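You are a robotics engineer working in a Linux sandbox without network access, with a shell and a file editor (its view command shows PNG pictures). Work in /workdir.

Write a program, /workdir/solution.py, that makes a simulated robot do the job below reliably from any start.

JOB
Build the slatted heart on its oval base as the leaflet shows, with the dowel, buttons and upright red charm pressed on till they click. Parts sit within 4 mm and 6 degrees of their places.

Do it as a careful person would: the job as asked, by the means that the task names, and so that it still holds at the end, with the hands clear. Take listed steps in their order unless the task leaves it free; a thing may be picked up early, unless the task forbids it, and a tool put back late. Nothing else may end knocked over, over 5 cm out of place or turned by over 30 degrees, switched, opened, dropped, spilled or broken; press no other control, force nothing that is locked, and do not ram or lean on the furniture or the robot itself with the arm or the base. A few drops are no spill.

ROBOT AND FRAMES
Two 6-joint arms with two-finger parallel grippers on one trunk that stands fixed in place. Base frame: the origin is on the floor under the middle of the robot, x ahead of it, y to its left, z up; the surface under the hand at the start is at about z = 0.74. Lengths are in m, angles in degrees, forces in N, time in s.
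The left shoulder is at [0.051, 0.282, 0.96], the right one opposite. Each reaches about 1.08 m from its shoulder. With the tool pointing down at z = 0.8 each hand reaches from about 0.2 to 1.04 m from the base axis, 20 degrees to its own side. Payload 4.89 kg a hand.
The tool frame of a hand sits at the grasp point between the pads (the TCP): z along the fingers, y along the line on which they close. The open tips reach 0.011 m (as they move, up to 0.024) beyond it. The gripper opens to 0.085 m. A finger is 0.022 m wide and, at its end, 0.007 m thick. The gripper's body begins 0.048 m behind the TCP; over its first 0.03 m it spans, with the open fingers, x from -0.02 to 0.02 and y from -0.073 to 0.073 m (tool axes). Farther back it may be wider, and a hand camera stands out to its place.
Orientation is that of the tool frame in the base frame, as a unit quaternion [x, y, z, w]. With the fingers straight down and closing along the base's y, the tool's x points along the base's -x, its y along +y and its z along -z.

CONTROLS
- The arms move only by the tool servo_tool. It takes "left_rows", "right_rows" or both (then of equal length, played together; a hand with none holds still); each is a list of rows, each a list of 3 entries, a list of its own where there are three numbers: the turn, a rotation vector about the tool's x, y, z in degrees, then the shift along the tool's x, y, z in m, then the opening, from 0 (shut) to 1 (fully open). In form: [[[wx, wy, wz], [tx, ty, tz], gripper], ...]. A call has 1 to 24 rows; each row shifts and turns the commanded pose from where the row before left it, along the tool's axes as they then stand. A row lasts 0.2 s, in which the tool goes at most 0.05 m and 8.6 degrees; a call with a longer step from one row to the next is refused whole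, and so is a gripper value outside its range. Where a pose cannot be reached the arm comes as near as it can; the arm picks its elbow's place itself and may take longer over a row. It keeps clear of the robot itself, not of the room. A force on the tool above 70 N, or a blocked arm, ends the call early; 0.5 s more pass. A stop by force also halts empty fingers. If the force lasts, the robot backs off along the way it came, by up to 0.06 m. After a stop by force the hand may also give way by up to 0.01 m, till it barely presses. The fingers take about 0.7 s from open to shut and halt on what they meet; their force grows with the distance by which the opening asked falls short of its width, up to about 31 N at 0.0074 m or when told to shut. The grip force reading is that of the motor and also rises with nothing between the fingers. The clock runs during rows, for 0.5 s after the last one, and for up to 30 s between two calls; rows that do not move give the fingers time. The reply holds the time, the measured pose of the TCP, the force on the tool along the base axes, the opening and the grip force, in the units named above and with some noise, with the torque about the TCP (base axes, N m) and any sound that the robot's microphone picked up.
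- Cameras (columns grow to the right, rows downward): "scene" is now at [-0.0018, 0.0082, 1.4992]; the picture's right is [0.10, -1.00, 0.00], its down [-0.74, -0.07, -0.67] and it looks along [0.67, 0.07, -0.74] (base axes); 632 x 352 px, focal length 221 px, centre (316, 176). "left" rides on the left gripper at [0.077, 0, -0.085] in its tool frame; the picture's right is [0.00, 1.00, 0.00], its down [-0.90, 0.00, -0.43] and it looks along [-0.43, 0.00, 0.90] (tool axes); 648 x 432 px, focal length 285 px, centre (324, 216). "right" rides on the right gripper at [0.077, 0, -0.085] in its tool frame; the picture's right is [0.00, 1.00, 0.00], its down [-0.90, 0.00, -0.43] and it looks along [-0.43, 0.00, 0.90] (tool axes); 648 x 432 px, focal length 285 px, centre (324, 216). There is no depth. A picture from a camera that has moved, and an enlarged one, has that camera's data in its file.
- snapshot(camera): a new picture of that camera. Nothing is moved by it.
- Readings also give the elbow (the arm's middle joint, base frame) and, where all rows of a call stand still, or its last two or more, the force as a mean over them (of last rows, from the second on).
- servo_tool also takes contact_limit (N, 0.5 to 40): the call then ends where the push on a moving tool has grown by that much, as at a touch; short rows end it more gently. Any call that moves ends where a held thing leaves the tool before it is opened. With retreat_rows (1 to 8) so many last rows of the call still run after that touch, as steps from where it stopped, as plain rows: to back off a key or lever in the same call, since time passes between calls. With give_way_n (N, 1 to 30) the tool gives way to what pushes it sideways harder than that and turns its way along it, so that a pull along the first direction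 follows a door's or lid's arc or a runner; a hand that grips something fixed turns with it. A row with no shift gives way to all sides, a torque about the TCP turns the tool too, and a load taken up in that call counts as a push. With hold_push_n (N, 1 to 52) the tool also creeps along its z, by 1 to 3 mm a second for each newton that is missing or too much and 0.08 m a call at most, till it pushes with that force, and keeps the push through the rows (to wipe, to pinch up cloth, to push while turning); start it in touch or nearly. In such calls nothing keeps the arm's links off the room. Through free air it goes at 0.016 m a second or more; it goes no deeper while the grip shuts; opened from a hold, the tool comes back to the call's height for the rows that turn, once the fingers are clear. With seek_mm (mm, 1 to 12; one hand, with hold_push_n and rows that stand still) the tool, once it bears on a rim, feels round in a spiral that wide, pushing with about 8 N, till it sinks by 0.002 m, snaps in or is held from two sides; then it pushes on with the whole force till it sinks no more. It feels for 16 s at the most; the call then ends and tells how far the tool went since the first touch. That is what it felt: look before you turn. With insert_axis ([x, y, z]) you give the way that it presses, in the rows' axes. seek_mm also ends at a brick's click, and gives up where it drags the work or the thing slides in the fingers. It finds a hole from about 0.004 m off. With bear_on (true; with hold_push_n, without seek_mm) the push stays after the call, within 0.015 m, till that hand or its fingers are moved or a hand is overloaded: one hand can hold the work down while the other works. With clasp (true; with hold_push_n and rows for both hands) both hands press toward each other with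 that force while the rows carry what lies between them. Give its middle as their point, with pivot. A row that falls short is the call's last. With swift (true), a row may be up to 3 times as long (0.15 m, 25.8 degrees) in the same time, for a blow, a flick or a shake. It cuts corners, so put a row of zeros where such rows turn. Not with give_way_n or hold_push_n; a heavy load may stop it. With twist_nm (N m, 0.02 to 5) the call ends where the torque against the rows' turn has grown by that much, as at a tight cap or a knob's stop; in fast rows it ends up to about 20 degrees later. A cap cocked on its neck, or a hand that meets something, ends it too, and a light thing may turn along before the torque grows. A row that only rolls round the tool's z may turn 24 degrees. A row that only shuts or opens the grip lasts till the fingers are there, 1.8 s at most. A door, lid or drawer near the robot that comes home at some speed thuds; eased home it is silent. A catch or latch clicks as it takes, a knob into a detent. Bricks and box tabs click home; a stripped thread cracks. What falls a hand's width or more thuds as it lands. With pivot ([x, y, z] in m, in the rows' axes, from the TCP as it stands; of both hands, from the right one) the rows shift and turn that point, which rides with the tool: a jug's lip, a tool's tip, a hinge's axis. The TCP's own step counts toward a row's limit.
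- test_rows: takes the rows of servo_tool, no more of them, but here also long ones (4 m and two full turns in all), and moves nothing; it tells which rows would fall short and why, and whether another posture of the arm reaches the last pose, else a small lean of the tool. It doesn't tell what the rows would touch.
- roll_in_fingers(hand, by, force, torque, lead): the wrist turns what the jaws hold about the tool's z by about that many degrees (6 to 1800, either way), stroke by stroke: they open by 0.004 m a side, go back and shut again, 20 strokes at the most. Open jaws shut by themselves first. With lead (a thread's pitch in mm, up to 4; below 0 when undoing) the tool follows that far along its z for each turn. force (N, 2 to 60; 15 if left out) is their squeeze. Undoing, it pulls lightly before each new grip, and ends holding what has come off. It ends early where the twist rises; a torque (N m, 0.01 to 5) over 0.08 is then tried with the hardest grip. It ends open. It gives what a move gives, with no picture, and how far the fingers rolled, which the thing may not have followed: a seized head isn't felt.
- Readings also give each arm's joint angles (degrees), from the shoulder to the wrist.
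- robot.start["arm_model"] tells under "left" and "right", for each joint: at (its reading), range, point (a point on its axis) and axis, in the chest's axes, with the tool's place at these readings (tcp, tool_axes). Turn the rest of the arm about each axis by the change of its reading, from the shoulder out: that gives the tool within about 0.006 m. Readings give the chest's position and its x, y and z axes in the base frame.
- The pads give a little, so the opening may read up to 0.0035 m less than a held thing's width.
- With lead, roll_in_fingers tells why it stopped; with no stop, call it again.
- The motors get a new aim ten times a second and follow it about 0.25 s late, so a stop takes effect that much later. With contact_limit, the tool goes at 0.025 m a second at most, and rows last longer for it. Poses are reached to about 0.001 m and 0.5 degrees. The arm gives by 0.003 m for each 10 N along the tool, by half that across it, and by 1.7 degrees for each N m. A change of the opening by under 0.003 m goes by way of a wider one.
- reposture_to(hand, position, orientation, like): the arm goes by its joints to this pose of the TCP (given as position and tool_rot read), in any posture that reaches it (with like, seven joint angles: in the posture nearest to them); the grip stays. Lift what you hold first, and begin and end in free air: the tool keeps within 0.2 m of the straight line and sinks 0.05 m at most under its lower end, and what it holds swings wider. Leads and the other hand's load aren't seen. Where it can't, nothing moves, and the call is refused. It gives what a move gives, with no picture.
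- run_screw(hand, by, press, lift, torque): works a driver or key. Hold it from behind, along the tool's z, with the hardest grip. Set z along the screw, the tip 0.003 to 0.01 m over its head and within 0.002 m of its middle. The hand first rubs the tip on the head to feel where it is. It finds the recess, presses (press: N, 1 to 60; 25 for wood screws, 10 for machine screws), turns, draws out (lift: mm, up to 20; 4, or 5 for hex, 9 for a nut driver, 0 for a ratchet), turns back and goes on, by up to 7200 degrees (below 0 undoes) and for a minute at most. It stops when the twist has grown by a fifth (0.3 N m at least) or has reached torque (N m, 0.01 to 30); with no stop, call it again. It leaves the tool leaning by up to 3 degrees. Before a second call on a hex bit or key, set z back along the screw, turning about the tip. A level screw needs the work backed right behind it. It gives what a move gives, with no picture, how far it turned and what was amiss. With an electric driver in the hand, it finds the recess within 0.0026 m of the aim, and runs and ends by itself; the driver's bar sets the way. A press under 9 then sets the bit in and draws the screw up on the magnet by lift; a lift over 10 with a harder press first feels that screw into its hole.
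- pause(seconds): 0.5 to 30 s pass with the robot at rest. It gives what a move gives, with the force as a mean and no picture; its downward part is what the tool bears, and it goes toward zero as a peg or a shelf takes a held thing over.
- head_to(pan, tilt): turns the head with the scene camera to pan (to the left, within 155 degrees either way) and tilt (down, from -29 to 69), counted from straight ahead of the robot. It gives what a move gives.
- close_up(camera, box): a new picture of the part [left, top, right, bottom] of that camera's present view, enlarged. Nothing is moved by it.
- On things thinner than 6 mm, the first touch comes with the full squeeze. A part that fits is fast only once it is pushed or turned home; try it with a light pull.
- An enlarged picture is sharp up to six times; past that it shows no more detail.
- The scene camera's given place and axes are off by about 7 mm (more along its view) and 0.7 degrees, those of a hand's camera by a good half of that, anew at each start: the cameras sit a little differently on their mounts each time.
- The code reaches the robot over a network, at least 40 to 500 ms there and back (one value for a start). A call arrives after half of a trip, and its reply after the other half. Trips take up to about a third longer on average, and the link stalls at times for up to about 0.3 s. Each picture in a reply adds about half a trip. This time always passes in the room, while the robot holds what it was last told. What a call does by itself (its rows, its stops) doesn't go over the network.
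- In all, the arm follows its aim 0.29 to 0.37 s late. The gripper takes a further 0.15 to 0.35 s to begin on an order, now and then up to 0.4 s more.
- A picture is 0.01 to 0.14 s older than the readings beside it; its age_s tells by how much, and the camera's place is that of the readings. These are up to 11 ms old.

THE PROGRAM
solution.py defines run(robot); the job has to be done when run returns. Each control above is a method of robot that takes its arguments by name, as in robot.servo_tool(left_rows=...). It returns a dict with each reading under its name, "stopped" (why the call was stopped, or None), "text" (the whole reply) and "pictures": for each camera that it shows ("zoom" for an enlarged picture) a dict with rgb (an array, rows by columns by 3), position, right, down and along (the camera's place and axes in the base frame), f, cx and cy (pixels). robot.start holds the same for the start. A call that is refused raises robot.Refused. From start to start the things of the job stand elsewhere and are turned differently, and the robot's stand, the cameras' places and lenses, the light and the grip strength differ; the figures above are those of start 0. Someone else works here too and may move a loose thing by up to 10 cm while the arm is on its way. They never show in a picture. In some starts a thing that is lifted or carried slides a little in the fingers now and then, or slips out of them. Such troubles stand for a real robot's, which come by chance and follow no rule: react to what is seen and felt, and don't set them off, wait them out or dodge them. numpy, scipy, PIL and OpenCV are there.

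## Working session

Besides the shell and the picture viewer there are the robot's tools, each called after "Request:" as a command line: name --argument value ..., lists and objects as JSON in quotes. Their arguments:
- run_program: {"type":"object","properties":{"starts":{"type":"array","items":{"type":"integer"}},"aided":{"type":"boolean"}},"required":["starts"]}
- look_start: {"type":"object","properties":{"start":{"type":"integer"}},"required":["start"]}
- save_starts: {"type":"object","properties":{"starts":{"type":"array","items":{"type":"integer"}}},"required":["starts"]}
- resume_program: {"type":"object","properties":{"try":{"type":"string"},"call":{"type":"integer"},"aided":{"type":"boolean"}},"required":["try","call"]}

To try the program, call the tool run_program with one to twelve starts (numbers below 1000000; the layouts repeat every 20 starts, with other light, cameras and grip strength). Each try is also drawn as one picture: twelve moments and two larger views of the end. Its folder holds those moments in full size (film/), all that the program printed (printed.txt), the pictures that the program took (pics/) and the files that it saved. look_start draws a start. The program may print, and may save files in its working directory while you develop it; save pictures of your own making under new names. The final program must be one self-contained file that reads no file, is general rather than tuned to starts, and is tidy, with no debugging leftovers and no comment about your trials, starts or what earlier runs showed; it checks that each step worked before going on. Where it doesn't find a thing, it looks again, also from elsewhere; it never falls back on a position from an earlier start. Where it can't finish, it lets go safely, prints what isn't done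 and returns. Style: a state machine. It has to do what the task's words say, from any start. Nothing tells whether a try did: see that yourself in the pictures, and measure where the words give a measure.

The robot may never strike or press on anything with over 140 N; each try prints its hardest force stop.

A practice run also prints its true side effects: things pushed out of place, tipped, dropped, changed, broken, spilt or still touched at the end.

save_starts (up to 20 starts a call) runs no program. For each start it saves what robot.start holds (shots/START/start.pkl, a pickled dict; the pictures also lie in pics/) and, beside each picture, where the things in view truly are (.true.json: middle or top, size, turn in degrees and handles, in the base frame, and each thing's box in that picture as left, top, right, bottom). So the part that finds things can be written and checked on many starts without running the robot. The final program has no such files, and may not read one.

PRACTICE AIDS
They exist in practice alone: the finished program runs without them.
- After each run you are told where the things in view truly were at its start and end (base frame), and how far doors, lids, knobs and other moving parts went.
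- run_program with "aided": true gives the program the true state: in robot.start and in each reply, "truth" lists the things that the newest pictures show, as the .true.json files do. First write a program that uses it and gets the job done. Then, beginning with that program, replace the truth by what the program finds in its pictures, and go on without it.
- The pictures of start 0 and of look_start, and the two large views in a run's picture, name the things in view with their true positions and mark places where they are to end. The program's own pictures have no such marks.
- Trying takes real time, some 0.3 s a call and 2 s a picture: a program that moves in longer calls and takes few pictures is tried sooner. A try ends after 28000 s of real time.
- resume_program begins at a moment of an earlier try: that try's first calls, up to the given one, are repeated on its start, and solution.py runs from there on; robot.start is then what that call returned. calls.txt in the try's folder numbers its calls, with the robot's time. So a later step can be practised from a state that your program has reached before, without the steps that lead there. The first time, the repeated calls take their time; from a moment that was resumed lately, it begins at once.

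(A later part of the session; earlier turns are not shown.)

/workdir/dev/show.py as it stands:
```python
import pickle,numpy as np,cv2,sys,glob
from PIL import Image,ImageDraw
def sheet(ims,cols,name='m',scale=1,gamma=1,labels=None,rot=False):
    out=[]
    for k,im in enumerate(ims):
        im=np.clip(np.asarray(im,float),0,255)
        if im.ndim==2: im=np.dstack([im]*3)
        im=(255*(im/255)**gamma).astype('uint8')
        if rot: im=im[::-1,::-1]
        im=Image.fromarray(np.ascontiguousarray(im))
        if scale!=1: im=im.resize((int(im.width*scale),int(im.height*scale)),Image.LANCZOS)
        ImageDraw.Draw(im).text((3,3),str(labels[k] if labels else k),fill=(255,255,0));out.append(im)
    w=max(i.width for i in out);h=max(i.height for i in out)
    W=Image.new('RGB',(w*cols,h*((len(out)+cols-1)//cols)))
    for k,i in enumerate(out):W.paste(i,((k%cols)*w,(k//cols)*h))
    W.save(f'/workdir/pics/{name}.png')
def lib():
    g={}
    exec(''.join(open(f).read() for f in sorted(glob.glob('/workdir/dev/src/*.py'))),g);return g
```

```bash
cd /workdir; cat dev/src/39_planner.py dev/src/40_arm.py
```

```text
# ------------------------------------------------------------------- planning

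APPROACH, LOOK_GAP = 60.0, 40.0
PARKED = {hand: joints_for(hand, downward((380, y, 1190), 180, 0))[0] for hand, y in zip(HANDS, (400, -400))}
OTHER = dict(zip(HANDS, HANDS[::-1]))


def arm_balls(hand, joints, gap):
    """A whole arm as balls (x, y, z, radius) in the base frame."""
    poses, links = forward(hand, joints)
    tool = np.vstack([hand_balls(gap), finger_balls(gap)[::3]])
    return np.c_[np.vstack([links[0], carried(poses, tool)[0]]), np.r_[LINK_RADII, tool[:, 3]]]


@dataclass
class Stroke:
    """A checked straight way of the tool: its pose at the work and the posture to begin in."""
    pose: np.ndarray
    joints: np.ndarray
    cost: float
    gap: float


@dataclass
class Plan:
    thing: Thing
    hand: str
    grip: Grip
    stroke: Stroke
    cost: float


def best_stroke(space, poses, way, fingers_meet, postures=(False,), like=None, limit=np.inf):
    """Of some tool poses, the one whose way is free and the easiest to reach, or None."""
    like = PARKED[space.hand] if like is None else like
    ways = np.array([way(pose) for pose in poses])
    options = []
    for flipped in postures:
        joints = joints_for(space.hand, ways, flipped).reshape(len(ways), -1, 6)
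        effort = length((joints[:, 0] - like) * JOINT_COST) / 30 + 5 * flipped
        effort += np.maximum(np.abs(joints[..., 5]).max(1) - 155, 0) / 3 + np.maximum(28 - joints[..., 2].min(1), 0) / 2
        smooth = np.abs(np.diff(joints, axis=1)).max((1, 2)) < 40
        options += [(effort[k], poses[k], joints[k]) for k in np.flatnonzero(smooth)]
    best = None
    for effort, pose, joints in sorted(options, key=lambda option: option[0]):
        if effort >= (best.cost if best else limit):
            break
        room = space.room(joints, fingers_meet).min()
        cost = effort + 2.5 * max(0, 5 - room)
        if room > 0.3 and cost < (best.cost if best else limit):
            best = Stroke(pose, joints[0], cost, space.gap)
    return best


def pick_way(pose):
    return [pose @ shift(0, 0, -back) for back in (APPROACH, 35, 18, 7, 0)] + [shift(0, 0, up) @ pose for up in (25, APPROACH)]


def put_way(pose):
    return pick_way(pose)[::-1]


class Planner:
    """Finds strokes for one arm among the scene's things, the other arm standing as given."""

    def __init__(self, scene, hand, other_arm=None):
        self.scene, self.hand = scene, hand
        self.other_arm = arm_balls(OTHER[hand], PARKED[OTHER[hand]], FULL_GAP) if other_arm is None else other_arm

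    def space(self, gap, without=(), load=()):
        return Space(self.hand, gap, self.scene.obstacles(without), self.other_arm, load)

    def at_table(self, thing, poses, width, way, like=None, limit=np.inf):
        """The best stroke to take a thing from where it lies, or to leave it there."""
        level = self.scene.level(BUTTON, place(thing.pose))
        tips = finger_balls(width)
        poses = [pose for pose in poses if (apply(pose, tips[:, :3])[:, 2] - tips[:, 3]).min() > level + 0.2]
        best = None
        for spare, penalty in ((11, 0), (6, 5)) if poses else ():
            space = self.space(min(width + spare, FULL_GAP), [thing])
            standing_up = [piece for piece in space.boxes if piece.top > level + 1]
            found = best_stroke(space, poses, way, standing_up, like=like, limit=(best.cost if best else limit) - penalty)
            if found:
                best, best.cost = found, found.cost + penalty
        return best

    def pick(self, thing, grip, like=None, limit=np.inf):
        poses = [thing.pose @ spin @ grip.pose for spin in thing.kind.spins]
        return self.at_table(thing, poses, grip.width, pick_way, like, limit)

    def put(self, thing, hold, width):
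        poses = [thing.pose @ spin @ inverse(hold) for spin in thing.kind.spins]
        return self.at_table(thing, poses, width, put_way)

    def mount(self, seat, hold, width, like=None):
        """The best stroke that brings a part, held like this, to its seat."""
        seated = self.scene.host(seat).pose @ seat.pose
        outward = seated[:3, :3] @ seat.axis
        last = DEEP_GRIP + SLAT + 3 if seat.kind in SLATS else 0

        def way(pose):
            ahead = [shift(out * outward) @ pose for out in np.linspace(seat.travel + LOOK_GAP, last, 6)]
            return ahead + [ahead[-1] @ shift(0, 0, -back) for back in (25, APPROACH)]

        poses = [seated @ spin @ inverse(hold) for spin in seat.kind.spins]
        space = self.space(width + 7)
        passed = self.scene.obstacles([self.scene.host(seat)]) if seat.kind is BEAD else space.boxes
        return best_stroke(space, poses, way, passed, (False, True), like)

    def steady(self):
        """The best stroke to take hold of the frame from behind."""
        frame = self.scene.find_built(FRAME)
        ideal = self.scene.find_built(STAND).pose @ FRAME_SEAT.pose
        space = self.space(FULL_GAP - 3, [frame])
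        found = []
        for grip in STEADYING_GRIPS:
            stroke = best_stroke(space, [ideal @ grip.pose], lambda pose: pick_way(pose)[:5], [])
            found += [(stroke.cost + grip.cost, stroke)] if stroke else []
        return min(found, key=lambda option: option[0])[1] if found else None

    def mountable(self, seat):
        """The grips with which the part can be mounted, each with that stroke, best first."""
        pairs = [(grip, self.mount(seat, inverse(grip.pose), grip.width)) for grip in seat.kind.grips]
        return sorted((pair for pair in pairs if pair[1]), key=lambda pair: pair[0].cost + pair[1].cost)

    def fetch(self, thing, mountable, like=None):
        """The best plan to pick a thing up with one of these grips, or None."""
        best = None
        for grip, mount in mountable:
            spent = grip.cost + mount.cost
            stroke = self.pick(thing, grip, like, best.cost - spent if best else np.inf)
            if stroke:
                best = Plan(thing, self.hand, grip, stroke, spent + stroke.cost)
        return best

    def look_at(self, point, distance, directions):
        """A free posture from which the camera sees the point, from the first direction that has one."""
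        space = self.space(FULL_GAP)
        for side, tilt in directions:
            ray = place(NOMINAL_MOUNT) + distance * turn(Y, -12)[:3, 2]
            joints = joints_for(self.hand, downward(point, side, tilt) @ shift(-ray))[0]
            if not np.isnan(joints).any() and joints[2] > 20 and space.room(joints)[0] > 15:
                return joints
        return None


def planner_for(scene, hand, seat):
    """The planner for mounting a part with this hand, the other steadying the frame if need be."""
    if not seat.in_front:
        return Planner(scene, hand)
    hold = Planner(scene, OTHER[hand]).steady()
    return hold and Planner(scene, hand, arm_balls(OTHER[hand], joints_for(OTHER[hand], hold.pose)[0], 68))


def workable(scene):
    """Whether the arms can do the hardest steps on the scene's finished heart."""
    whole = scene.built
    for number, hand in ((4, "right"), (5, "left"), (8, "left"), (9, "right"), (15, "right"), (16, "right"), (17, "right")):
        seat = LEAFLET_ORDER[number]
        planner = planner_for(scene.with_heart(whole[:number], []), hand, seat)
        if not planner or not any(planner.mount(seat, inverse(grip.pose), grip.width) for grip in seat.kind.grips):
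            return False
    return True


def choose_site(scene, stand):
    """A pose for the stand between the trays, its heart facing the robot."""
    fixed = [piece for thing in (*scene.trays, scene.leaflet) for piece in thing.boxes()]
    others = np.array([place(thing.pose) for thing in scene.loose if thing is not stand])
    outline = oval(0, 3)
    sites = np.array([flat(x, y, TABLE, yaw) for x in np.arange(scene.low[0] + 40, scene.high[0] - 40, 15)
                      for y in np.arange(*(tray.pose[1, 3] for tray in scene.trays), 8) for yaw in range(-110, -69, 10)])
    room = room_around(carried(sites, outline), np.zeros(len(outline)), fixed)
    crowd = np.clip(3 - cdist(sites[:, :3, 3], others) / 55, 0, 1).sum(1)
    ideal = max(550, scene.low[0] + 120)
    costs = [abs(site[0, 3] - ideal) / 18 + abs(heading(site) + 90) / 5 for site in sites] + crowd + np.maximum(25 - room, 0) / 3
    for k in [k for k in np.argsort(costs) if room[k] > 7][:150:3]:
        if workable(scene.with_heart(finished_heart(sites[k]), [])):
            return sites[k]
    raise Trouble("there is no room to build between the trays")


def in_the_way(scene, site):
    """The loose parts that could not be fetched in their turn with the stand on this site."""
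    whole = finished_heart(site)
    loose = [thing for thing in scene.loose if thing.kind is not STAND]
    found = []
    for kind in (*SLATS, FRAME, CHARM, BEAD, BUTTON):
        near = [thing for thing in scene.all(kind) if length(place(thing.pose) - place(site)) < 280]
        if not near:
            continue
        step = max(k for k, seat in enumerate(LEAFLET_ORDER) if seat.kind is kind)
        seat = LEAFLET_ORDER[step]
        planner = planner_for(scene.with_heart(whole[:step], loose), "left" if kind in SLATS else "right", seat)
        options = planner.mountable(seat) if planner else []
        for thing in near:
            outline = np.vstack([piece.balls() for piece in thing.boxes()])
            room = room_around(outline[None, :, :3], outline[:, 3], whole[0].boxes())[0]
            if room < 14 or not planner.fetch(thing, options):
                found.append(thing)
    return found


def free_spots(scene, thing):
    """Poses in which the thing could lie well clear of everything, the handiest first."""
    outline = np.vstack([piece.balls() for piece in thing.kind.bulk])
    handy = place(scene.trays[thing.kind in SLATS].pose) * (1, 0.8, 1) - (40, 0, 0)
    handy[0] = np.clip(handy[0], 480, 680)
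    spots = [flat(x, y, scene.level(thing.kind, (x, y, TABLE)), yaw)
             for x in np.arange(scene.low[0] + 15, scene.high[0], 22) for y in np.arange(scene.low[1] - 80, scene.high[1], 22)
             for yaw in np.arange(-90, thing.kind.period - 90, 45)]
    spots = np.array(sorted(spots, key=lambda spot: length(place(spot) - handy) + abs(wrap(heading(spot) + 90)) / 4))
    points = carried(spots, outline)
    room = np.zeros(len(spots))
    for level in np.unique(spots[:, 2, 3]):
        here = spots[:, 2, 3] == level
        room[here] = room_around(points[here], outline[:, 3],
                                 [piece for piece in scene.obstacles([thing]) if piece.top > level + 1])
    on_table = points[..., 0].min(1) > scene.low[0] - 10
    return [spot for least in ((26, 500), (12, 26)) for spot in spots[on_table & (room > least[0]) & (room <= least[1])]]


# ----------------------------------------------------------- moving an arm

class Arm:
    """One arm with its gripper and camera. It remembers the pose that it was last told."""

    def __init__(self, link, hand):
        self.link, self.hand = link, hand
        self.aim = self.pose
        self.opening = min(self.gap, FULL_GAP)
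        self.mount = NOMINAL_MOUNT
        self.camera_offsets = []
        self.held, self.hold, self.width, self.held_gap = None, None, None, None

    def reading(self, name):
        return self.link.last[f"{self.hand}_{name}"]

    @property
    def pose(self):
        pose = shift(1000 * np.array(self.reading("position")))
        pose[:3, :3] = Rotation.from_quat(self.reading("tool_rot")).as_matrix()
        return pose

    @property
    def joints(self):
        return np.delete(self.reading("joint angles"), 2)

    @property
    def gap(self):
        return 1000 * self.reading("finger_gap")

    @property
    def force(self):
        return np.array(self.link.last.get(f"{self.hand}_mean force") or self.reading("wrist_force"))

    def balls(self):
        return arm_balls(self.hand, self.joints, self.gap)

    def follow(self, poses, still=0, **options):
        """Plays the poses as rows; returns why the robot stopped early, or None."""
        poses = list(poses)
        poses += [poses[-1] if poses else self.aim] * still
        for first in range(0, len(poses), 24):
            rows = []
            for pose in poses[first:first + 24]:
                step = difference(self.aim, pose)
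                rows.append([step[3:].round(5).tolist(), (step[:3] / 1000).round(7).tolist(),
                             float(self.opening / FULL_GAP)])
                self.aim = pose
            reply = self.link.call("servo_tool", **{f"{self.hand}_rows": rows}, **options)
            astray = difference(self.aim, self.pose)
            if "hold_push_n" in options or length(astray[:3]) > 15:
                self.aim = self.pose
            if reply["stopped"]:
                return reply["stopped"]
        return None

    def slide(self, goal, step=45.0, still=0, **options):
        return self.follow(straight(self.aim, goal, step), still, **options)

    def lift(self, rise, step=30.0):
        return self.slide(shift(0, 0, rise) @ self.aim, step)

    def set_gap(self, gap):
        self.opening = float(np.clip(gap, 0, FULL_GAP))
        self.follow([], still=1)

    def settle(self, goal, within=0.4, free=None):
        """Corrects the pose by the readings; the direction named free does not count."""
        for _ in range(4):
            miss = place(goal) - place(self.pose)
            if free is not None:
                miss -= free * (miss @ free)
            if length(miss) < within and length(difference(self.pose, goal)[3:]) < 0.5:
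                break
            self.aim = self.pose
            self.slide(goal, still=1)
        self.aim = self.pose

    def feel(self, goal, limit, step):
        """Creeps toward the goal till something pushes back; returns how far it fell short."""
        ahead = unit(place(goal) - place(self.aim))
        self.slide(goal, step, contact_limit=limit)
        return (place(goal) - place(self.pose)) @ ahead

    def ease(self, outward):
        """Draws back till the hand barely presses."""
        for _ in range(3):
            push = self.force @ outward
            if push < 2:
                break
            self.slide(shift(0.33 * (push - 1) * outward) @ self.aim, 2, still=2)

    def take(self, kind, hold, grip):
        """Notes what the fingers have shut on; they centre it and square it up."""
        nearest = min((hold @ spin for spin in kind.spins),
                      key=lambda pose: length(difference(pose, inverse(grip.pose))[3:]))
        slip = difference(np.eye(4), nearest @ grip.pose) * (1, 0, 1, 0, 1, 0)
        self.held, self.hold = kind, nudge(slip) @ inverse(grip.pose)
        self.width, self.held_gap = grip.width, self.gap

    def travel(self, path, pace=1.0):
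        """Goes through the postures; returns why the robot stopped early, or None."""
        joints = np.vstack([np.linspace(a, b, 2 + int(np.abs(b - a).max() * 2))
                            for a, b in zip(path, path[1:])])
        poses = forward(self.hand, joints)[0]
        bent = np.abs(joints[:, 4]) > WRIST_STRAIGHT
        bent[[0, -1]] = True
        rows, last = [], 0
        for k in np.flatnonzero(bent)[1:]:
            if not bent[k - 1]:
                stopped = self.follow(rows) or self.swing_wrist(poses[k], joints[k])
                if stopped:
                    return stopped
                rows, last = [], k
                continue
            step = difference(poses[last], poses[k])
            share = max(length(step[:3]) / 36, length(step[3:]) / 6.5,
                        np.abs(joints[k] - joints[last]).max() / 9)
            if share > pace or k == len(joints) - 1 or not bent[k + 1]:
                rows += straight(rows[-1] if rows else self.aim, poses[k], 48, 8.4)
                last = k
        return self.follow(rows, still=1)

    def swing_wrist(self, pose, joints):
        """Takes the wrist through its straight position, which rows cannot do."""
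        reply = self.link.call(
            "reposture_to", hand=self.hand, position=(place(pose) / 1000).tolist(),
            orientation=Rotation.from_matrix(pose[:3, :3]).as_quat().tolist(),
            like=np.insert(joints, 2, 0).tolist())
        self.aim = self.pose if reply["stopped"] else pose
        return reply["stopped"]

    def view(self, points=None, border=0.0):
        """A picture from the hand's camera, enlarged to the points if there are any."""
        if points is None:
            picture = self.link.picture("snapshot", self.hand, camera=self.hand)
        else:
            window = window_around(self.pose @ self.mount, self.link.lens[self.hand], points, border)
            picture = self.link.picture("close_up", "zoom", camera=self.hand, box=window)
        camera = shift(1000 * np.array(picture["position"]))
        axes = np.array([picture["right"], picture["down"], picture["along"]]).T
        camera[:3, :3] = Rotation.from_matrix(axes).as_matrix()
        tool = camera @ inverse(NOMINAL_MOUNT)
        self.camera_offsets.append(place(self.pose) - place(tool))
        tool = shift(np.median(self.camera_offsets, 0)) @ tool
        return View(picture, tool, self.mount, self.gap)

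    def calibrate(self):
        """Finds how the camera sits on the hand from the look of its own fingers."""
        sights = []
        for gap in (17, 50, FULL_GAP):
            self.set_gap(gap)
            self.follow([], still=1)
            view = self.view(apply(self.pose, [(11, -50, -25), (11, 50, -25), (11, 0, 26), (10, 0, -54)]), 9)
            view.camera = NOMINAL_MOUNT
            sights.append((view, gripper_edges(view.gap), None))
        best = max((fit(sights, shift(depth * NOMINAL_MOUNT[:3, 2]), (5, 5, 5, 0.4, 0.4, 0.4), search=8)
                    for depth in (-7, -2, 2, 7)), key=lambda found: found.support)
        if best.support > 0.75:
            self.mount = inverse(best.pose) @ NOMINAL_MOUNT
        return best.support > 0.75


class Link:
    """The connection to the robot: its newest readings and the clicks that it has heard."""

    def __init__(self, robot):
        self.robot, self.last, self.clicks = robot, robot.start, 0
        self.lens = {hand: robot.start["pictures"][hand] for hand in HANDS}
        self.arms = {hand: Arm(self, hand) for hand in HANDS}

    def call(self, control, **arguments):
        try:
            self.last = getattr(self.robot, control)(**arguments)
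        except self.robot.Refused as refusal:
            raise Trouble(f"{control} was refused: {refusal}") from refusal
        self.clicks += "snap" in str(self.last.get("heard", ""))
        if self.last["stopped"]:
            for arm in self.arms.values():
                arm.aim = arm.pose
        return self.last

    def picture(self, control, name, **arguments):
        return getattr(self.robot, control)(**arguments)["pictures"][name]
```

```bash
cd /workdir; cat dev/src/50_cell.py
```

```text
# -------------------------------------------------------------------- skills

SURVEY_POSES = {hand: [downward((x, y, 1180), 180, tilt) for x, tilt in ((640, -8), (370, 0))]
                for hand, y in zip(HANDS, (200, -260))}
UNSEEN = box((150, 1400), (-800, 800), (TABLE, 1020))
LOOK_DIRECTIONS = [(side, tilt) for tilt in (0, -20, 20, -40) for side in (180, 135, 225, 90, 270)]


class Missing(Trouble):
    """A thing is not where it was last known to be."""

    def __init__(self, kind, point):
        super().__init__(f"the {kind.name} is not where it was")
        self.kind, self.point = kind, point


class Cell:
    """Both arms and what is known of the table, with the skills that the job is made of."""

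    def __init__(self, robot):
        self.link = Link(robot)
        self.arms = self.link.arms
        self.scene, self.steadier, self.steady_pose = None, None, None

    def other(self, arm):
        return self.arms[OTHER[arm.hand]]

    def planner(self, arm):
        other = self.other(arm)
        return Planner(self.scene, arm.hand, other.balls() if other is self.steadier else None)

    # Getting about.

    def route(self, arm, joints):
        """A free way to the posture; with a load, if possible one that stays over the table."""
        boxes = self.scene.obstacles() if self.scene else [UNSEEN]
        load = Thing(arm.held, arm.hold).boxes() if arm.held else ()
        space = Space(arm.hand, max(arm.gap, arm.opening), boxes, self.other(arm).balls(), load)
        if arm.held:
            ends = forward(arm.hand, [arm.joints, joints])[0][:, :3, 3]
            space.fence = (np.minimum(np.r_[self.scene.low + (40, 0), TABLE], ends.min(0) - 12),
                           np.maximum(np.r_[self.scene.high + (80, 0), TABLE + 340], ends.max(0) + 40))
            path = space.route(arm.joints, joints)
            if path:
                return path
            space.fence = None
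        return space.route(arm.joints, joints)

    def move(self, arm, joints):
        if np.abs(arm.joints - joints).max() < 0.5:
            return
        path = self.route(arm, joints)
        if path is None:
            raise Trouble(f"the {arm.hand} arm finds no free way")
        stopped = arm.travel(path)
        self.check_hold(arm)
        if stopped:
            raise Trouble(stopped)

    def park(self, arm):
        self.move(arm, PARKED[arm.hand])

    def go(self, arm, joints):
        if self.other(arm) is not self.steadier:
            self.park(self.other(arm))
        self.move(arm, joints)

    def check_hold(self, arm):
        if arm.held and arm.gap < arm.held_gap - 4:
            kind, arm.held = arm.held, None
            raise Missing(kind, place(arm.pose))

    # Looking.

    def cover(self, arm, view, depth=np.inf, things=()):
        """Where the arms, what the hand holds and the things hide what lies at this depth."""
        balls = self.other(arm).balls()
        canvas = draw_balls(view, balls[view.depth(balls[:, :3]) < depth], gripper_cover(view))
        things = [*things, Thing(arm.held, view.tool @ arm.hold)] if arm.held else things
        layers = [layer for thing in things for layer in thing.layers()]
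        if layers:
            canvas[cv2.dilate(draw(view, layers, np.eye(4))[0], np.ones((11, 11))) > 0] = 255
        return canvas

    def look(self, arm):
        view = arm.view()
        return view, self.cover(arm, view)

    def overlook(self, arm, point):
        """Looks at a place on the table from above; returns whether the arm could."""
        joints = self.planner(arm).look_at(point, 380, LOOK_DIRECTIONS)
        if joints is None:
            return False
        if not arm.held:
            arm.opening = FULL_GAP
        self.go(arm, joints)
        self.scene.update(*self.look(arm))
        return True

    def search(self, kinds, near=None):
        """Looks over the table, from the given place outward, till no part of these kinds is lacking."""
        scene = self.scene
        (front, right), (back, left) = scene.low, scene.high
        points = [np.array([x, y, TABLE]) for x in (back + 60, (front + back) / 2, front + 20)
                  for y in np.linspace(right + 40, left - 60, 4)]
        if near is not None:
            points = sorted([np.r_[near[:2], TABLE], *points], key=lambda point: length(point - near))
        for point in points:
            if near is None and all(len(scene.all(kind)) >= scene.still_needed(kind) for kind in kinds):
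                return
            near = None
            arms = sorted(self.arms.values(), key=lambda arm: (arm.hand == "left") != (point[1] > 0))
            any(self.overlook(arm, point) for arm in arms if arm is not self.steadier)

    def locate(self, arm, thing):
        """Measures a loose thing from close by."""
        kind = thing.kind
        layers = HOLDER.layers + [ROD] if kind is DOWEL else kind.layers
        corners = points_of(thing.layers())
        view = arm.view(corners[corners[:, 2] < TABLE + 100], 16)
        nearer = [other for other in self.scene.loose + self.scene.built if other is not thing
                  and other.kind is not HOLDER and length(place(other.pose) - place(thing.pose)) < 200]
        sights = [(view, layers, self.cover(arm, view, view.depth(place(thing.pose)), nearer))]
        turns = {CHARM: (0, -14, 14), PURPLE: (0, 180), DOWEL: (0, -12, 12)}.get(kind, (0,))
        spread = (8, 8, 0.01, 0.01, 0.01, 0 if kind.round else 6)
        found = max((fit(sights, thing.pose @ turn(Z, angle), spread, search=12) for angle in turns),
                    key=lambda found: found.support)
        if found.support < 0.55:
            self.scene.loose.remove(thing)
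            raise Missing(kind, place(thing.pose))
        thing.pose = found.pose

    def measure_hold(self, arm):
        """Corrects how the part sits in the fingers, as it may have slid."""
        anchor = shift(0, 0, fingertip(arm.gap) - 5)
        part = Thing(arm.held, inverse(anchor) @ arm.hold)
        corners = points_of(part.layers())
        view = arm.view(apply(arm.pose @ anchor, corners[length(corners) < 130]), 10)
        sights = [(view, part.layers(), gripper_cover(view))]
        guess = view.tool @ anchor
        best = fit(sights, guess, (3, 0.05, 3, 0.1, 1, 0.1))
        for slid in ((0, 0, 0), (0, 0, 5), (-5, 0, 0), (5, 0, 0)):
            if best.support < 0.92:
                found = fit(sights, guess @ shift(slid), (3, 0.05, 3, 0.1, 1, 0.1), search=5)
                best = found if found.support > best.support + 0.02 else best
        if best.support > 0.6:
            arm.hold = inverse(view.tool) @ best.pose @ part.pose

    def measure_host(self, arm, seat):
        """Measures what the held part goes on: first all of it, then the seat enlarged."""
        host = self.scene.host(seat)
        back = inverse(host.pose)
        riders = self.scene.riders(host)
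        spread = (6, 0.5, 6, 0.5, 4, 0.5) if seat.in_front else (8, 8, 0.01, 0.1, 0.1, 5)
        view = arm.view(points_of(self.scene.shown(riders, riders)), 10)
        cover = self.cover(arm, view, view.depth(place(host.pose)) - 30)
        layers = [layer.moved(back) for layer in self.scene.shown(riders, riders)]
        whole = fit([(view, layers, cover)], host.pose, spread, search=10)
        if whole.support < 0.45:
            raise Missing(host.kind, place(host.pose))
        self.scene.displace(host, whole.pose)

        mouth = seat.out(host.pose, seat.travel)
        view = arm.view(apply(mouth, seat.contacts), 45 if seat.kind in SLATS else 25)
        cover = self.cover(arm, view, view.depth(place(host.pose)) - 30)
        layers = [layer.moved(inverse(host.pose)) for layer in self.scene.shown(riders, [host])]
        spread = (1, 1, 0.01, 0.01, 0.01, 0.01)
        close = fit([(view, layers, cover)], host.pose, spread, reach=1.2)
        if close.support > 0.4:
            self.scene.displace(host, close.pose)

    # Handling.

    def pick(self, arm, thing, options):
        """Takes a thing by one of the grips, which come with the strokes that are to follow."""
        planner = self.planner(arm)
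        plan = planner.fetch(thing, options)
        for _ in range(3):
            if not plan:
                break
            arm.opening = plan.stroke.gap
            self.go(arm, plan.stroke.joints)
            self.locate(arm, thing)
            same = [option for option in options if option[0] is plan.grip]
            plan = planner.fetch(thing, same, arm.joints) or planner.fetch(thing, options, arm.joints)
            if plan and np.abs(plan.stroke.joints - arm.joints).max() < 17:
                return self.grasp(arm, plan)
        raise Trouble(f"the {thing.kind.name} cannot be gripped where it lies")

    def grasp(self, arm, plan):
        thing, goal, width = plan.thing, plan.stroke.pose, plan.grip.width
        ahead = goal @ shift(0, 0, -APPROACH)
        arm.opening = plan.stroke.gap
        arm.slide(ahead)
        near = goal @ shift(0, 0, -min(width, 30) - 4)
        arm.slide(near, 15, still=1)
        arm.settle(near, free=goal[:3, 2])
        short = arm.feel(goal, 6, 3)
        if short > (DEEP_GRIP + 0.5 if thing.kind in SLATS and plan.grip.cost < SHALLOW_COST else 2):
            arm.slide(ahead, 15)
            raise Missing(thing.kind, place(thing.pose))
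        arm.set_gap(width - 10)
        if abs(arm.gap + 1.5 - width) > 3.5:
            arm.set_gap(plan.stroke.gap)
            arm.slide(ahead, 15)
            raise Missing(thing.kind, place(thing.pose))
        arm.take(thing.kind, inverse(arm.pose) @ thing.pose, plan.grip)
        self.scene.loose.remove(thing)
        self.scene.dowel_in_holder &= thing.kind is not DOWEL
        arm.lift(18, 6)
        arm.lift(APPROACH - 18, 21)
        self.check_hold(arm)

    def release(self, arm, gap):
        """Lets go of what the hand holds and draws the hand back."""
        arm.held = None
        arm.set_gap(gap)
        arm.slide(arm.aim @ shift(0, 0, -20), 10)
        arm.slide(arm.aim @ shift(0, 0, 20 - APPROACH), 20, still=1)

    def put(self, arm, spots):
        """Lays what the hand holds on the first of these spots that it can reach."""
        planner = self.planner(arm)
        for spot in spots:
            thing = Thing(arm.held, spot)
            stroke = planner.put(thing, arm.hold, arm.width)
            if stroke:
                break
        else:
            raise Trouble(f"there is no place to lay the {arm.held.name}")
        self.go(arm, joints_for(arm.hand, shift(0, 0, APPROACH) @ stroke.pose)[0])
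        arm.slide(shift(0, 0, 16) @ stroke.pose, 15, still=1)
        arm.settle(shift(0, 0, 16) @ stroke.pose, free=Z)
        arm.feel(shift(0, 0, -0.5) @ stroke.pose, 5, 2)
        self.check_hold(arm)
        self.scene.loose.append(thing)
        self.release(arm, stroke.gap)
        return thing

    def relocate(self, thing, spots):
        """Moves a loose thing to one of the spots, with whichever hand can."""
        for spot in spots[:40:3]:
            for arm in sorted(self.arms.values(), key=lambda arm: (arm.hand == "left") != (thing.pose[1, 3] > 0)):
                planner = Planner(self.scene.with_heart(self.scene.built, [other for other in self.scene.loose if other is not thing]), arm.hand)
                puts = [(grip, planner.put(Thing(thing.kind, spot), inverse(grip.pose), grip.width))
                        for grip in thing.kind.grips]
                options = [option for option in puts if option[1]]
                if planner.fetch(thing, options):
                    self.pick(arm, thing, options)
                    return self.put(arm, [spot, *spots])
        raise Trouble(f"the {thing.kind.name} cannot be moved")

    def mount(self, arm, seat):
        """Brings the held part to its seat and leaves it there."""
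        stroke = self.planner(arm).mount(seat, arm.hold, arm.width)
        if not stroke:
            raise Trouble(f"the {seat.kind.name} cannot be mounted as it is held")
        self.go(arm, stroke.joints)
        for _ in range(3):
            if self.steadier:
                self.steadier.settle(self.steady_pose, 2)
            self.measure_hold(arm)
            self.measure_host(arm, seat)
            seated = self.scene.host(seat).pose @ seat.pose
            goal = min((seated @ spin @ inverse(arm.hold) for spin in seat.kind.spins),
                       key=lambda pose: length(difference(arm.pose, pose)[3:]))
            outward = seated[:3, :3] @ seat.axis
            if self.insert(arm, seat, goal, outward):
                break
            arm.slide(shift((seat.travel + LOOK_GAP) * outward) @ goal, 10, still=1)
            self.check_hold(arm)
        else:
            raise Trouble(f"the {seat.kind.name} does not go on")
        if seat.kind in SLATS:
            self.push_home(arm, seated)
        else:
            self.release(arm, arm.width + 7)

    def insert(self, arm, seat, goal, outward):
        """Feels the part into its seat; returns whether it got there."""
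        def out(distance):
            return shift(distance * outward) @ goal

        last = 3.0 if seat.clicks else 0.3
        if seat.kind in SLATS:
            tips = apply(inverse(arm.hold), [(x, 0, fingertip(arm.gap)) for x in (-10, 10)])
            last = max(3.5 - tips[:, 2].min(), 4.0)
        arm.slide(out(seat.travel + 3), 15, still=1)
        arm.settle(out(seat.travel + 3), free=outward)
        clicks = self.link.clicks
        stages = [(seat.travel - 8, 1.5), (8, 4), (last, 1.5)] if seat.travel > 30 else [(last, 1)]
        entered = all(arm.feel(out(distance), 5, step) < 1.8 for distance, step in stages)
        self.check_hold(arm)
        if entered and seat.clicks:
            for _ in range(9):
                if self.link.clicks > clicks or arm.force @ outward > seat.force:
                    break
                arm.slide(shift(-2 * outward) @ arm.aim, 1, still=2)
                print("press", arm.force, (place(arm.pose) - place(goal)) @ outward)
            entered = self.link.clicks > clicks
            arm.ease(outward)
        return entered

    def push_home(self, arm, seated):
        """Leaves a slat hanging on its pegs and pushes it against the frame with the shut fingers."""
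        arm.held = None
        arm.set_gap(arm.gap + 3)
        arm.slide(arm.aim @ shift(0, 0, -15), 5)
        goal = min((seated @ downward((0, -3, SLAT), side, 0) @ shift(0, 0, -fingertip(0)) for side in (0, 180)),
                   key=lambda pose: length(difference(arm.pose, pose)[3:]))
        arm.slide(goal @ shift(0, 0, -30), 15)
        arm.set_gap(0)
        arm.slide(goal @ shift(0, 0, -13), 10)
        arm.feel(goal @ shift(0, 0, 1), 5, 1.5)
        arm.slide(goal @ shift(0, 0, -APPROACH), 15)
        arm.set_gap(FULL_GAP)

    def seated(self, arm, seat):
        """Looks whether a part sits in its place."""
        host = self.scene.host(seat)
        thing = Thing(seat.kind, host.pose @ seat.pose)
        view = arm.view(points_of(thing.layers()), 14)
        layers = [ROD] if seat.kind is DOWEL else seat.kind.layers
        sight = (view, layers, self.cover(arm, view, view.depth(place(thing.pose)) - 30))
        found = fit([sight], thing.pose, (2, 2, 2, 2, 2, 0 if seat.kind.round else 2), search=4)
        return found

    def steady(self, arm):
        """Takes hold of the frame from behind, so that parts can be pushed on it."""
        if self.steadier is arm:
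            return
        self.unsteady()
        stroke = self.planner(arm).steady()
        if not stroke:
            raise Trouble("the frame cannot be held")
        arm.opening = stroke.gap
        self.go(arm, stroke.joints)
        near = stroke.pose @ shift(0, 0, -35)
        arm.slide(near, 15, still=1)
        arm.settle(near, free=near[:3, 2])
        if arm.feel(stroke.pose, 5, 4) > 2:
            arm.slide(stroke.pose @ shift(0, 0, -APPROACH), 15)
            raise Missing(STAND, place(self.scene.find_built(STAND).pose))
        for gap in (75, 71, 67, 58):
            arm.set_gap(gap)
        self.steadier, self.steady_pose = arm, arm.pose
        if abs(arm.gap - 66.5) > 3.5:
            self.unsteady()
            raise Missing(STAND, place(self.scene.find_built(STAND).pose))
        self.scene.displace(self.scene.find_built(FRAME), self.scene.find_built(STAND).pose @ FRAME_SEAT.pose)

    def unsteady(self):
        if self.steadier:
            arm, self.steadier = self.steadier, None
            self.release(arm, FULL_GAP - 3)
```

```bash
cd /workdir; cat dev/src/60_job.py dev/hook.py dev/res.py dev/ms.py dev/off.py
```

```text
# --------------------------------------------------------- the state machine

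class State(enum.Enum):
    CALIBRATE = "find how the hands' cameras sit"
    SURVEY = "find the trays, the leaflet and the parts"
    CHOOSE = "decide what comes next"
    SEARCH = "look for a part"
    ARRANGE = "make room and set the stand where both arms can work on it"
    SHIFT = "lay a part where it can be gripped for mounting"
    FETCH = "pick the next part up"
    MOUNT = "put it in its place"
    CHECK = "look whether it sits"
    RECOVER = "get free after a setback"
    FINISH = "let go and look the heart over"
    GIVE_UP = "let go safely and tell what is not done"
    DONE = "stop"


class Job:
    """Each state has a method of its name, which returns the state that follows."""
    PATIENCE = 8

    def __init__(self, robot):
        self.cell = Cell(robot)
        self.step, self.setbacks = 0, 0
        self.arm, self.thing, self.options = None, None, None
        self.site, self.trouble = None, None

    @property
    def scene(self):
        return self.cell.scene

    @property
    def seat(self):
        return LEAFLET_ORDER[self.step]

    def run(self, state=State.CALIBRATE):
        while state is not State.DONE:
            try:
                state = getattr(self, state.name.lower())()
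            except Trouble as trouble:
                print(f"Could not {state.value}: {trouble}.")
                self.trouble, self.setbacks = trouble, self.setbacks + 1
                state = State.RECOVER if self.setbacks <= self.PATIENCE else State.GIVE_UP

    def calibrate(self):
        arms = self.cell.arms.values()
        for arm in arms:
            arm.lift(1180 - arm.pose[2, 3], 45)
        for arm in arms:
            for pose in SURVEY_POSES[arm.hand]:
                self.cell.go(arm, joints_for(arm.hand, pose)[0])
                if arm.calibrate():
                    break
        return State.SURVEY

    def survey(self):
        looks = []
        for arm in reversed(self.cell.arms.values()):
            for pose in SURVEY_POSES[arm.hand]:
                self.cell.go(arm, joints_for(arm.hand, pose)[0])
                looks.append(self.cell.look(arm))
        trays = find_trays(looks)
        if len(trays) < 2:
            raise Trouble("the trays do not show")
        leaflet = find_leaflet(looks, np.mean([place(tray.pose) for tray in trays], 0))
        self.cell.scene = Scene(trays, leaflet.pose)
        for look in looks:
            self.scene.update(*look)
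        self.cell.search(PARTS + (HOLDER,))
        return State.CHOOSE

    def choose(self):
        if self.step == len(LEAFLET_ORDER):
            return State.FINISH
        if self.step > 0 and not self.scene.built:
            return State.ARRANGE
        if self.arm and self.arm.held is self.seat.kind:
            return State.MOUNT
        things = self.scene.all(self.seat.kind)
        if not things:
            raise Missing(self.seat.kind, None)
        steadier = self.cell.steadier
        hands = sorted(HANDS, key=lambda hand: (steadier is self.cell.arms[hand],
                                                (hand == "left") != (self.seat.kind in SLATS)))
        for hand in hands:
            planner = planner_for(self.scene, hand, self.seat)
            self.options = planner.mountable(self.seat) if planner else []
            for self.thing in sorted(things, key=lambda thing: -thing.quality):
                if self.options and planner.fetch(self.thing, self.options):
                    self.arm = self.cell.arms[hand]
                    return State.FETCH
        return State.SHIFT

    def arrange(self):
        stand = self.scene.all(STAND)[0]
        if self.site is None:
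            self.site = choose_site(self.scene, stand)
        for thing in in_the_way(self.scene, self.site):
            self.cell.relocate(thing, free_spots(self.scene.with_heart(finished_heart(self.site), self.scene.loose), thing))
        stand = self.cell.relocate(stand, [self.site])
        self.scene.loose.remove(stand)
        self.scene.built.append(stand)
        return State.CHOOSE

    def shift(self):
        thing = self.scene.all(self.seat.kind)[0]
        self.cell.unsteady()
        self.cell.relocate(thing, free_spots(self.scene, thing))
        return State.CHOOSE

    def fetch(self):
        if self.seat.in_front:
            self.cell.steady(self.cell.other(self.arm))
        self.cell.pick(self.arm, self.thing, self.options)
        return State.MOUNT

    def mount(self):
        self.cell.mount(self.arm, self.seat)
        return State.CHECK

    def check(self):
        self.cell.seated(self.arm, self.seat)
        self.scene.build_in(self.seat)
        print(f"The {self.seat.kind.name} is in place.")
        self.step, self.setbacks = self.step + 1, 0
        return State.CHOOSE

    def recover(self):
        trouble = self.trouble
        if isinstance(trouble, Missing):
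            self.cell.search([trouble.kind], trouble.point)
            return State.CHOOSE
        return State.GIVE_UP

    def finish(self):
        self.cell.unsteady()
        for arm in self.cell.arms.values():
            self.cell.park(arm)
        return State.DONE

    def give_up(self):
        return State.DONE


def run(robot):
    Job(robot).run()


# ---- dev hooks
import pickle,time as _time,os
np.set_printoptions(precision=2,suppress=True,linewidth=220)
LOG=[];NCALL=[0];JOB=[None]
def vdict(v): return dict(rgb=v.rgb.astype('uint8'),f=v.f,centre=v.centre,tool=v.tool,camera=v.camera,gap=v.gap)
_call=Link.call
def call(self,control,**a):
    NCALL[0]+=1;r=_call(self,control,**a)
    h='left' if 'left_rows' in a or a.get('hand')=='left' else 'right'
    if 'contact_limit' in a or r['stopped'] or r.get('heard') or 'hold_push_n' in a:
        print(f"   #{NCALL[0]} t{r['time']} {h[0]} n{len(a.get(h+'_rows',[]))} p",np.array(r[h+'_position'])*1000,'F',r[h+'_wrist_force'],'g',r[h+'_finger_gap'],r.get('heard',''),(r['stopped'] or '')[:18].replace('stopped in','STOP'),(r['stopped'] or '').split(':')[-1][:60] if 'as much as' not in (r['stopped'] or 'as much as') else '','| o',np.array(r[OTHER[h]+'_position'])*1000)
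    return r
Link.call=call
_pic=Link.picture
def pic(self,*a,**k): NCALL[0]+=1;return _pic(self,*a,**k)
Link.picture=pic
_fit=fit;NF=[0];_seen={}
def fit(sights,guess,spread,search=0.0,reach=1.5):
    r=_fit(sights,guess,spread,search,reach)
    import sys
    who=sys._getframe(1).f_code.co_name
    if who=='<genexpr>' or who=='<listcomp>': who=sys._getframe(2).f_code.co_name
    if who in('calibrate','find_trays','find_leaflet'): return r
    NF[0]+=1
    print(f'  fit{NF[0]} #{NCALL[0]} {who} s{r.support:.2f} d',difference(guess,r.pose),'at',place(r.pose).round(1))
    v,layers,cover=sights[0];im=(255*(v.rgb/255)**.75).astype('uint8')
    P,N=outline_samples(v,layers,r.pose,cover)
    if len(P):
        px=v.project(apply(r.pose,P));m,c=nearest_edges(cv2.GaussianBlur(v.rgb,(0,0),.9),px,N,3)
        for p,mm,cc in zip(px,m,c): im[int(round(p[1])),int(round(p[0]))]=(0,255,0) if abs(mm)<1.2 and cc>4 else (255,0,255)
    if globals().get('KEEP',True) and (not _seen.get('v') is v):
        pickle.dump(dict(view=vdict(v),cover=None if cover is None else np.packbits(cover>0),guess=guess,pose=r.pose,layers=pack(layers),spread=spread),open(f'v{NF[0]:03d}.pkl','wb'))
    _seen['v']=v
    cv2.imwrite(f'f{NF[0]:03d}_{who}.jpg',im[...,::-1],[1,92])
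    return r
def pack(layers): return [([(type(s).__name__,s.__dict__) for s in l.shapes],l.pose,l.counts) for l in layers]
def kind_name(k): return k and k.name
KINDS={k.name:k for k in(*PARTS,HOLDER,DOWEL,STAND,*globals().get('ODD_KINDS',()))}
def dump(job,state):
    c=job.cell;s=c.scene
    return dict(call=NCALL[0],state=state,step=job.step,site=job.site,steadier=c.steadier and c.steadier.hand,arm=job.arm and job.arm.hand,
      arms={h:dict(aim=a.aim,opening=a.opening,mount=a.mount,camera_offsets=a.camera_offsets[-9:],held=kind_name(a.held),hold=a.hold,width=a.width,held_gap=a.held_gap) for h,a in c.arms.items()},
      lens={h:dict(f=l['f'],cx=l['cx'],cy=l['cy']) for h,l in c.link.lens.items()},
      scene=s and dict(trays=[t.pose for t in s.trays],leaflet=s.leaflet.pose,dih=s.dowel_in_holder,loose=[(t.kind.name,t.pose,t.quality) for t in s.loose],built=[(t.kind.name,t.pose) for t in s.built]))
def wrap_state(name):
    f=getattr(Job,name)
    def g(self):
        t=_time.process_time()
        if name=='choose':
            LOG.append(dump(self,name));pickle.dump(LOG,open('states.pkl','wb'))
        print(f"== {name} step {self.step} #{NCALL[0]} t{self.cell.link.last['time']} cpu{t:.0f}")
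        return f(self)
    setattr(Job,name,g)
for _s in State:
    if _s is not State.DONE and hasattr(Job,_s.name.lower()): wrap_state(_s.name.lower())
def restore(robot,d):
    robot.start['pictures']={h:dict(d['lens'][h],rgb=np.zeros((432,648,3))) for h in HANDS}
    if 'left_position' not in robot.start: robot.start.update(robot.pause(seconds=.5),pictures=robot.start['pictures'])
    job=Job(robot);c=job.cell;NCALL[0]=d['call']
    for h,a in c.arms.items():
        a.__dict__.update(d['arms'][h]);a.held=KINDS.get(a.held)
    q=d['scene'];s=c.scene=Scene([Thing(TRAY,p) for p in q['trays']],q['leaflet']);s.dowel_in_holder=q['dih']
    s.loose=[Thing(KINDS[n],p,k) for n,p,k in q['loose']];s.built=[Thing(KINDS[n],p) for n,p in q['built']]
    job.step,job.site=d['step'],d['site'];c.steadier=c.arms.get(d['steadier']);job.arm=c.arms.get(d['arm']);c.steady_pose=c.steadier and c.steadier.pose
    return job
def run(robot):
    if globals().get('RESUME'):
        import base64
        job=restore(robot,pickle.loads(base64.b64decode(RESUME)));job.run(State.CHOOSE)
    else:
        job=Job(robot);job.run()
    print('END step',job.step,'calls',NCALL[0],'t',job.cell.link.last['time'])
# res.py RUN STEP [which]  -> builds solution.py resuming at the CHOOSE of that step; prints the call number
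import sys,pickle,base64,subprocess,glob
run=glob.glob(f'/workdir/runs/{sys.argv[1]}*')[0];L=[d for d in pickle.load(open(run+'/states.pkl','rb')) if d['step']==int(sys.argv[2])]
d=L[int(sys.argv[3]) if len(sys.argv)>3 else 0]
open('/tmp/resume.py','w').write(f'RESUME={base64.b64encode(pickle.dumps(d))!r}\n')
subprocess.run(['/workdir/dev/build.sh','dev/hook.py','/tmp/resume.py',*sys.argv[4:]]);print(run.split('/')[-1],'call',d['call'])
# ms.py RUN n1 n2 ... -> montage of fit overlays
import sys,glob;sys.path.insert(0,'/workdir/dev')
from show import *
run=glob.glob(f'/workdir/runs/{sys.argv[1]}*')[0];a=sys.argv[2:];sc=1
if '.' in a[0]: sc=float(a.pop(0))
fs=[glob.glob(f'{run}/f{int(n):03d}_*')[0] for n in a]
sheet([np.array(Image.open(f)) for f in fs],min(len(fs),2 if sc>.7 else 3 if sc>.5 else 4),scale=sc,labels=[f.split('/')[-1] for f in fs])
import sys;sys.path.insert(0,'/workdir/dev')
from show import *
import glob as _g,time,json
exec(''.join(open(f).read() for f in sorted(_g.glob('/workdir/dev/src/*.py'))))
np.set_printoptions(precision=2,suppress=True,linewidth=200)
def mkview(d,mount=None):
    v=View(dict(rgb=d['rgb'],f=d['f'],cx=d['centre'][0]+.5,cy=d['centre'][1]+.5),d['tool'],NOMINAL_MOUNT if mount is None else mount,d['gap'])
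    if mount is None: v.camera=d['camera']
    return v
def load(f): return pickle.load(open(f,'rb'))
def overlay(view,layers,pose,cover=None,gamma=.7,up=1):
    im=(255*(view.rgb/255)**gamma).astype('uint8')
    if up!=1: im=cv2.resize(im,None,fx=up,fy=up,interpolation=cv2.INTER_CUBIC)
    P,N=outline_samples(view,layers,pose,cover)
    if len(P):
        px=view.project(apply(pose,P));m,c=nearest_edges(cv2.GaussianBlur(view.rgb,(0,0),.9),px,N,3)
        for p,mm,cc in zip((px+.5)*up-.5,m,c):
            im[min(int(round(p[1])),im.shape[0]-1),min(int(round(p[0])),im.shape[1]-1)]=(0,255,0) if abs(mm)<1 and cc>4 else (255,0,255)
    return im
def sight(run,n):
    d=load(glob.glob(f'/workdir/runs/{run}*/v{n:03d}.pkl')[0]);v=mkview(d['view']);L=[]
    for shapes,pose,counts in d['layers']:
        S=[]
        for cls,dd in shapes: o=object.__new__(globals()[cls]);o.__dict__.update(dd);S.append(o)
        L.append(Layer(S,pose,counts))
    cover=None if d['cover'] is None else np.unpackbits(d['cover']).reshape(2*v.size[1],-1)*255
    return v,L,cover,d
KINDS={k.name:k for k in(*PARTS,HOLDER,DOWEL,STAND,*globals().get('ODD_KINDS',()))}
def state(run,k):
    d=load(glob.glob(f'/workdir/runs/{run}*/states.pkl')[0])[k];q=d['scene'];s=Scene([Thing(TRAY,p) for p in q['trays']],q['leaflet']);s.dowel_in_holder=q['dih']
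    s.loose=[Thing(KINDS[n],p,k) for n,p,k in q['loose']];s.built=[Thing(KINDS[n],p) for n,p in q['built']]
    return s,d
```

View /workdir/start0/pics/000_scene.png

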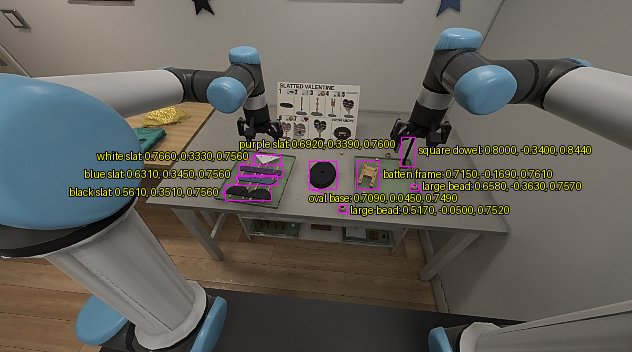

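```bash
cd /workdir; ls runs/023_start0 | head -20; ls runs/023_start0/film; cat dev/show.py; ls runs | tr '\n' ' '
```

```text
calls.txt
f001_locate.jpg
f002_locate.jpg
f003_measure_hold.jpg
f004_measure_hold.jpg
f005_measure_hold.jpg
f006_measure_hold.jpg
f007_measure_hold.jpg
f008_measure_host.jpg
f009_measure_host.jpg
f010_seated.jpg
f011_locate.jpg
f012_measure_hold.jpg
f013_measure_hold.jpg
f014_measure_hold.jpg
f015_measure_hold.jpg
f016_measure_hold.jpg
f017_measure_host.jpg
f018_measure_host.jpg
f019_seated.jpg
00_479s.png
01_505s.png
02_531s.png
03_563s.png
04_593s.png
05_625s.png
06_625s.png
07_661s.png
08_696s.png
09_733s.png
10_776s.png
11_811s.png
import pickle,numpy as np,cv2,sys,glob
from PIL import Image,ImageDraw
def sheet(ims,cols,name='m',scale=1,gamma=1,labels=None,rot=False):
    out=[]
    for k,im in enumerate(ims):
        im=np.clip(np.asarray(im,float),0,255)
        if im.ndim==2: im=np.dstack([im]*3)
        im=(255*(im/255)**gamma).astype('uint8')
        if rot: im=im[::-1,::-1]
        im=Image.fromarray(np.ascontiguousarray(im))
        if scale!=1: im=im.resize((int(im.width*scale),int(im.height*scale)),Image.LANCZOS)
        ImageDraw.Draw(im).text((3,3),str(labels[k] if labels else k),fill=(255,255,0));out.append(im)
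    w=max(i.width for i in out);h=max(i.height for i in out)
    W=Image.new('RGB',(w*cols,h*((len(out)+cols-1)//cols)))
    for k,i in enumerate(out):W.paste(i,((k%cols)*w,(k//cols)*h))
    W.save(f'/workdir/pics/{name}.png')
def lib():
    g={}
    exec(''.join(open(f).read() for f in sorted(glob.glob('/workdir/dev/src/*.py'))),g);return g
002_start0 003_start0 004_start0 005_start0 006_start0 007_start0 008_start0 009_start0 010_start0 011_start0 012_start0 013_start0 014_start1 014_start13 014_start2 015_start10 015_start11 015_start12 015_start15 015_start16 015_start3 015_start4 015_start5 015_start6 015_start7 015_start8 015_start9 016_start0 019_start0 020_start0 021_start0 022_start0 022_start20 022_start8 022_start9 023_start0 024_start0 025_start0 
```

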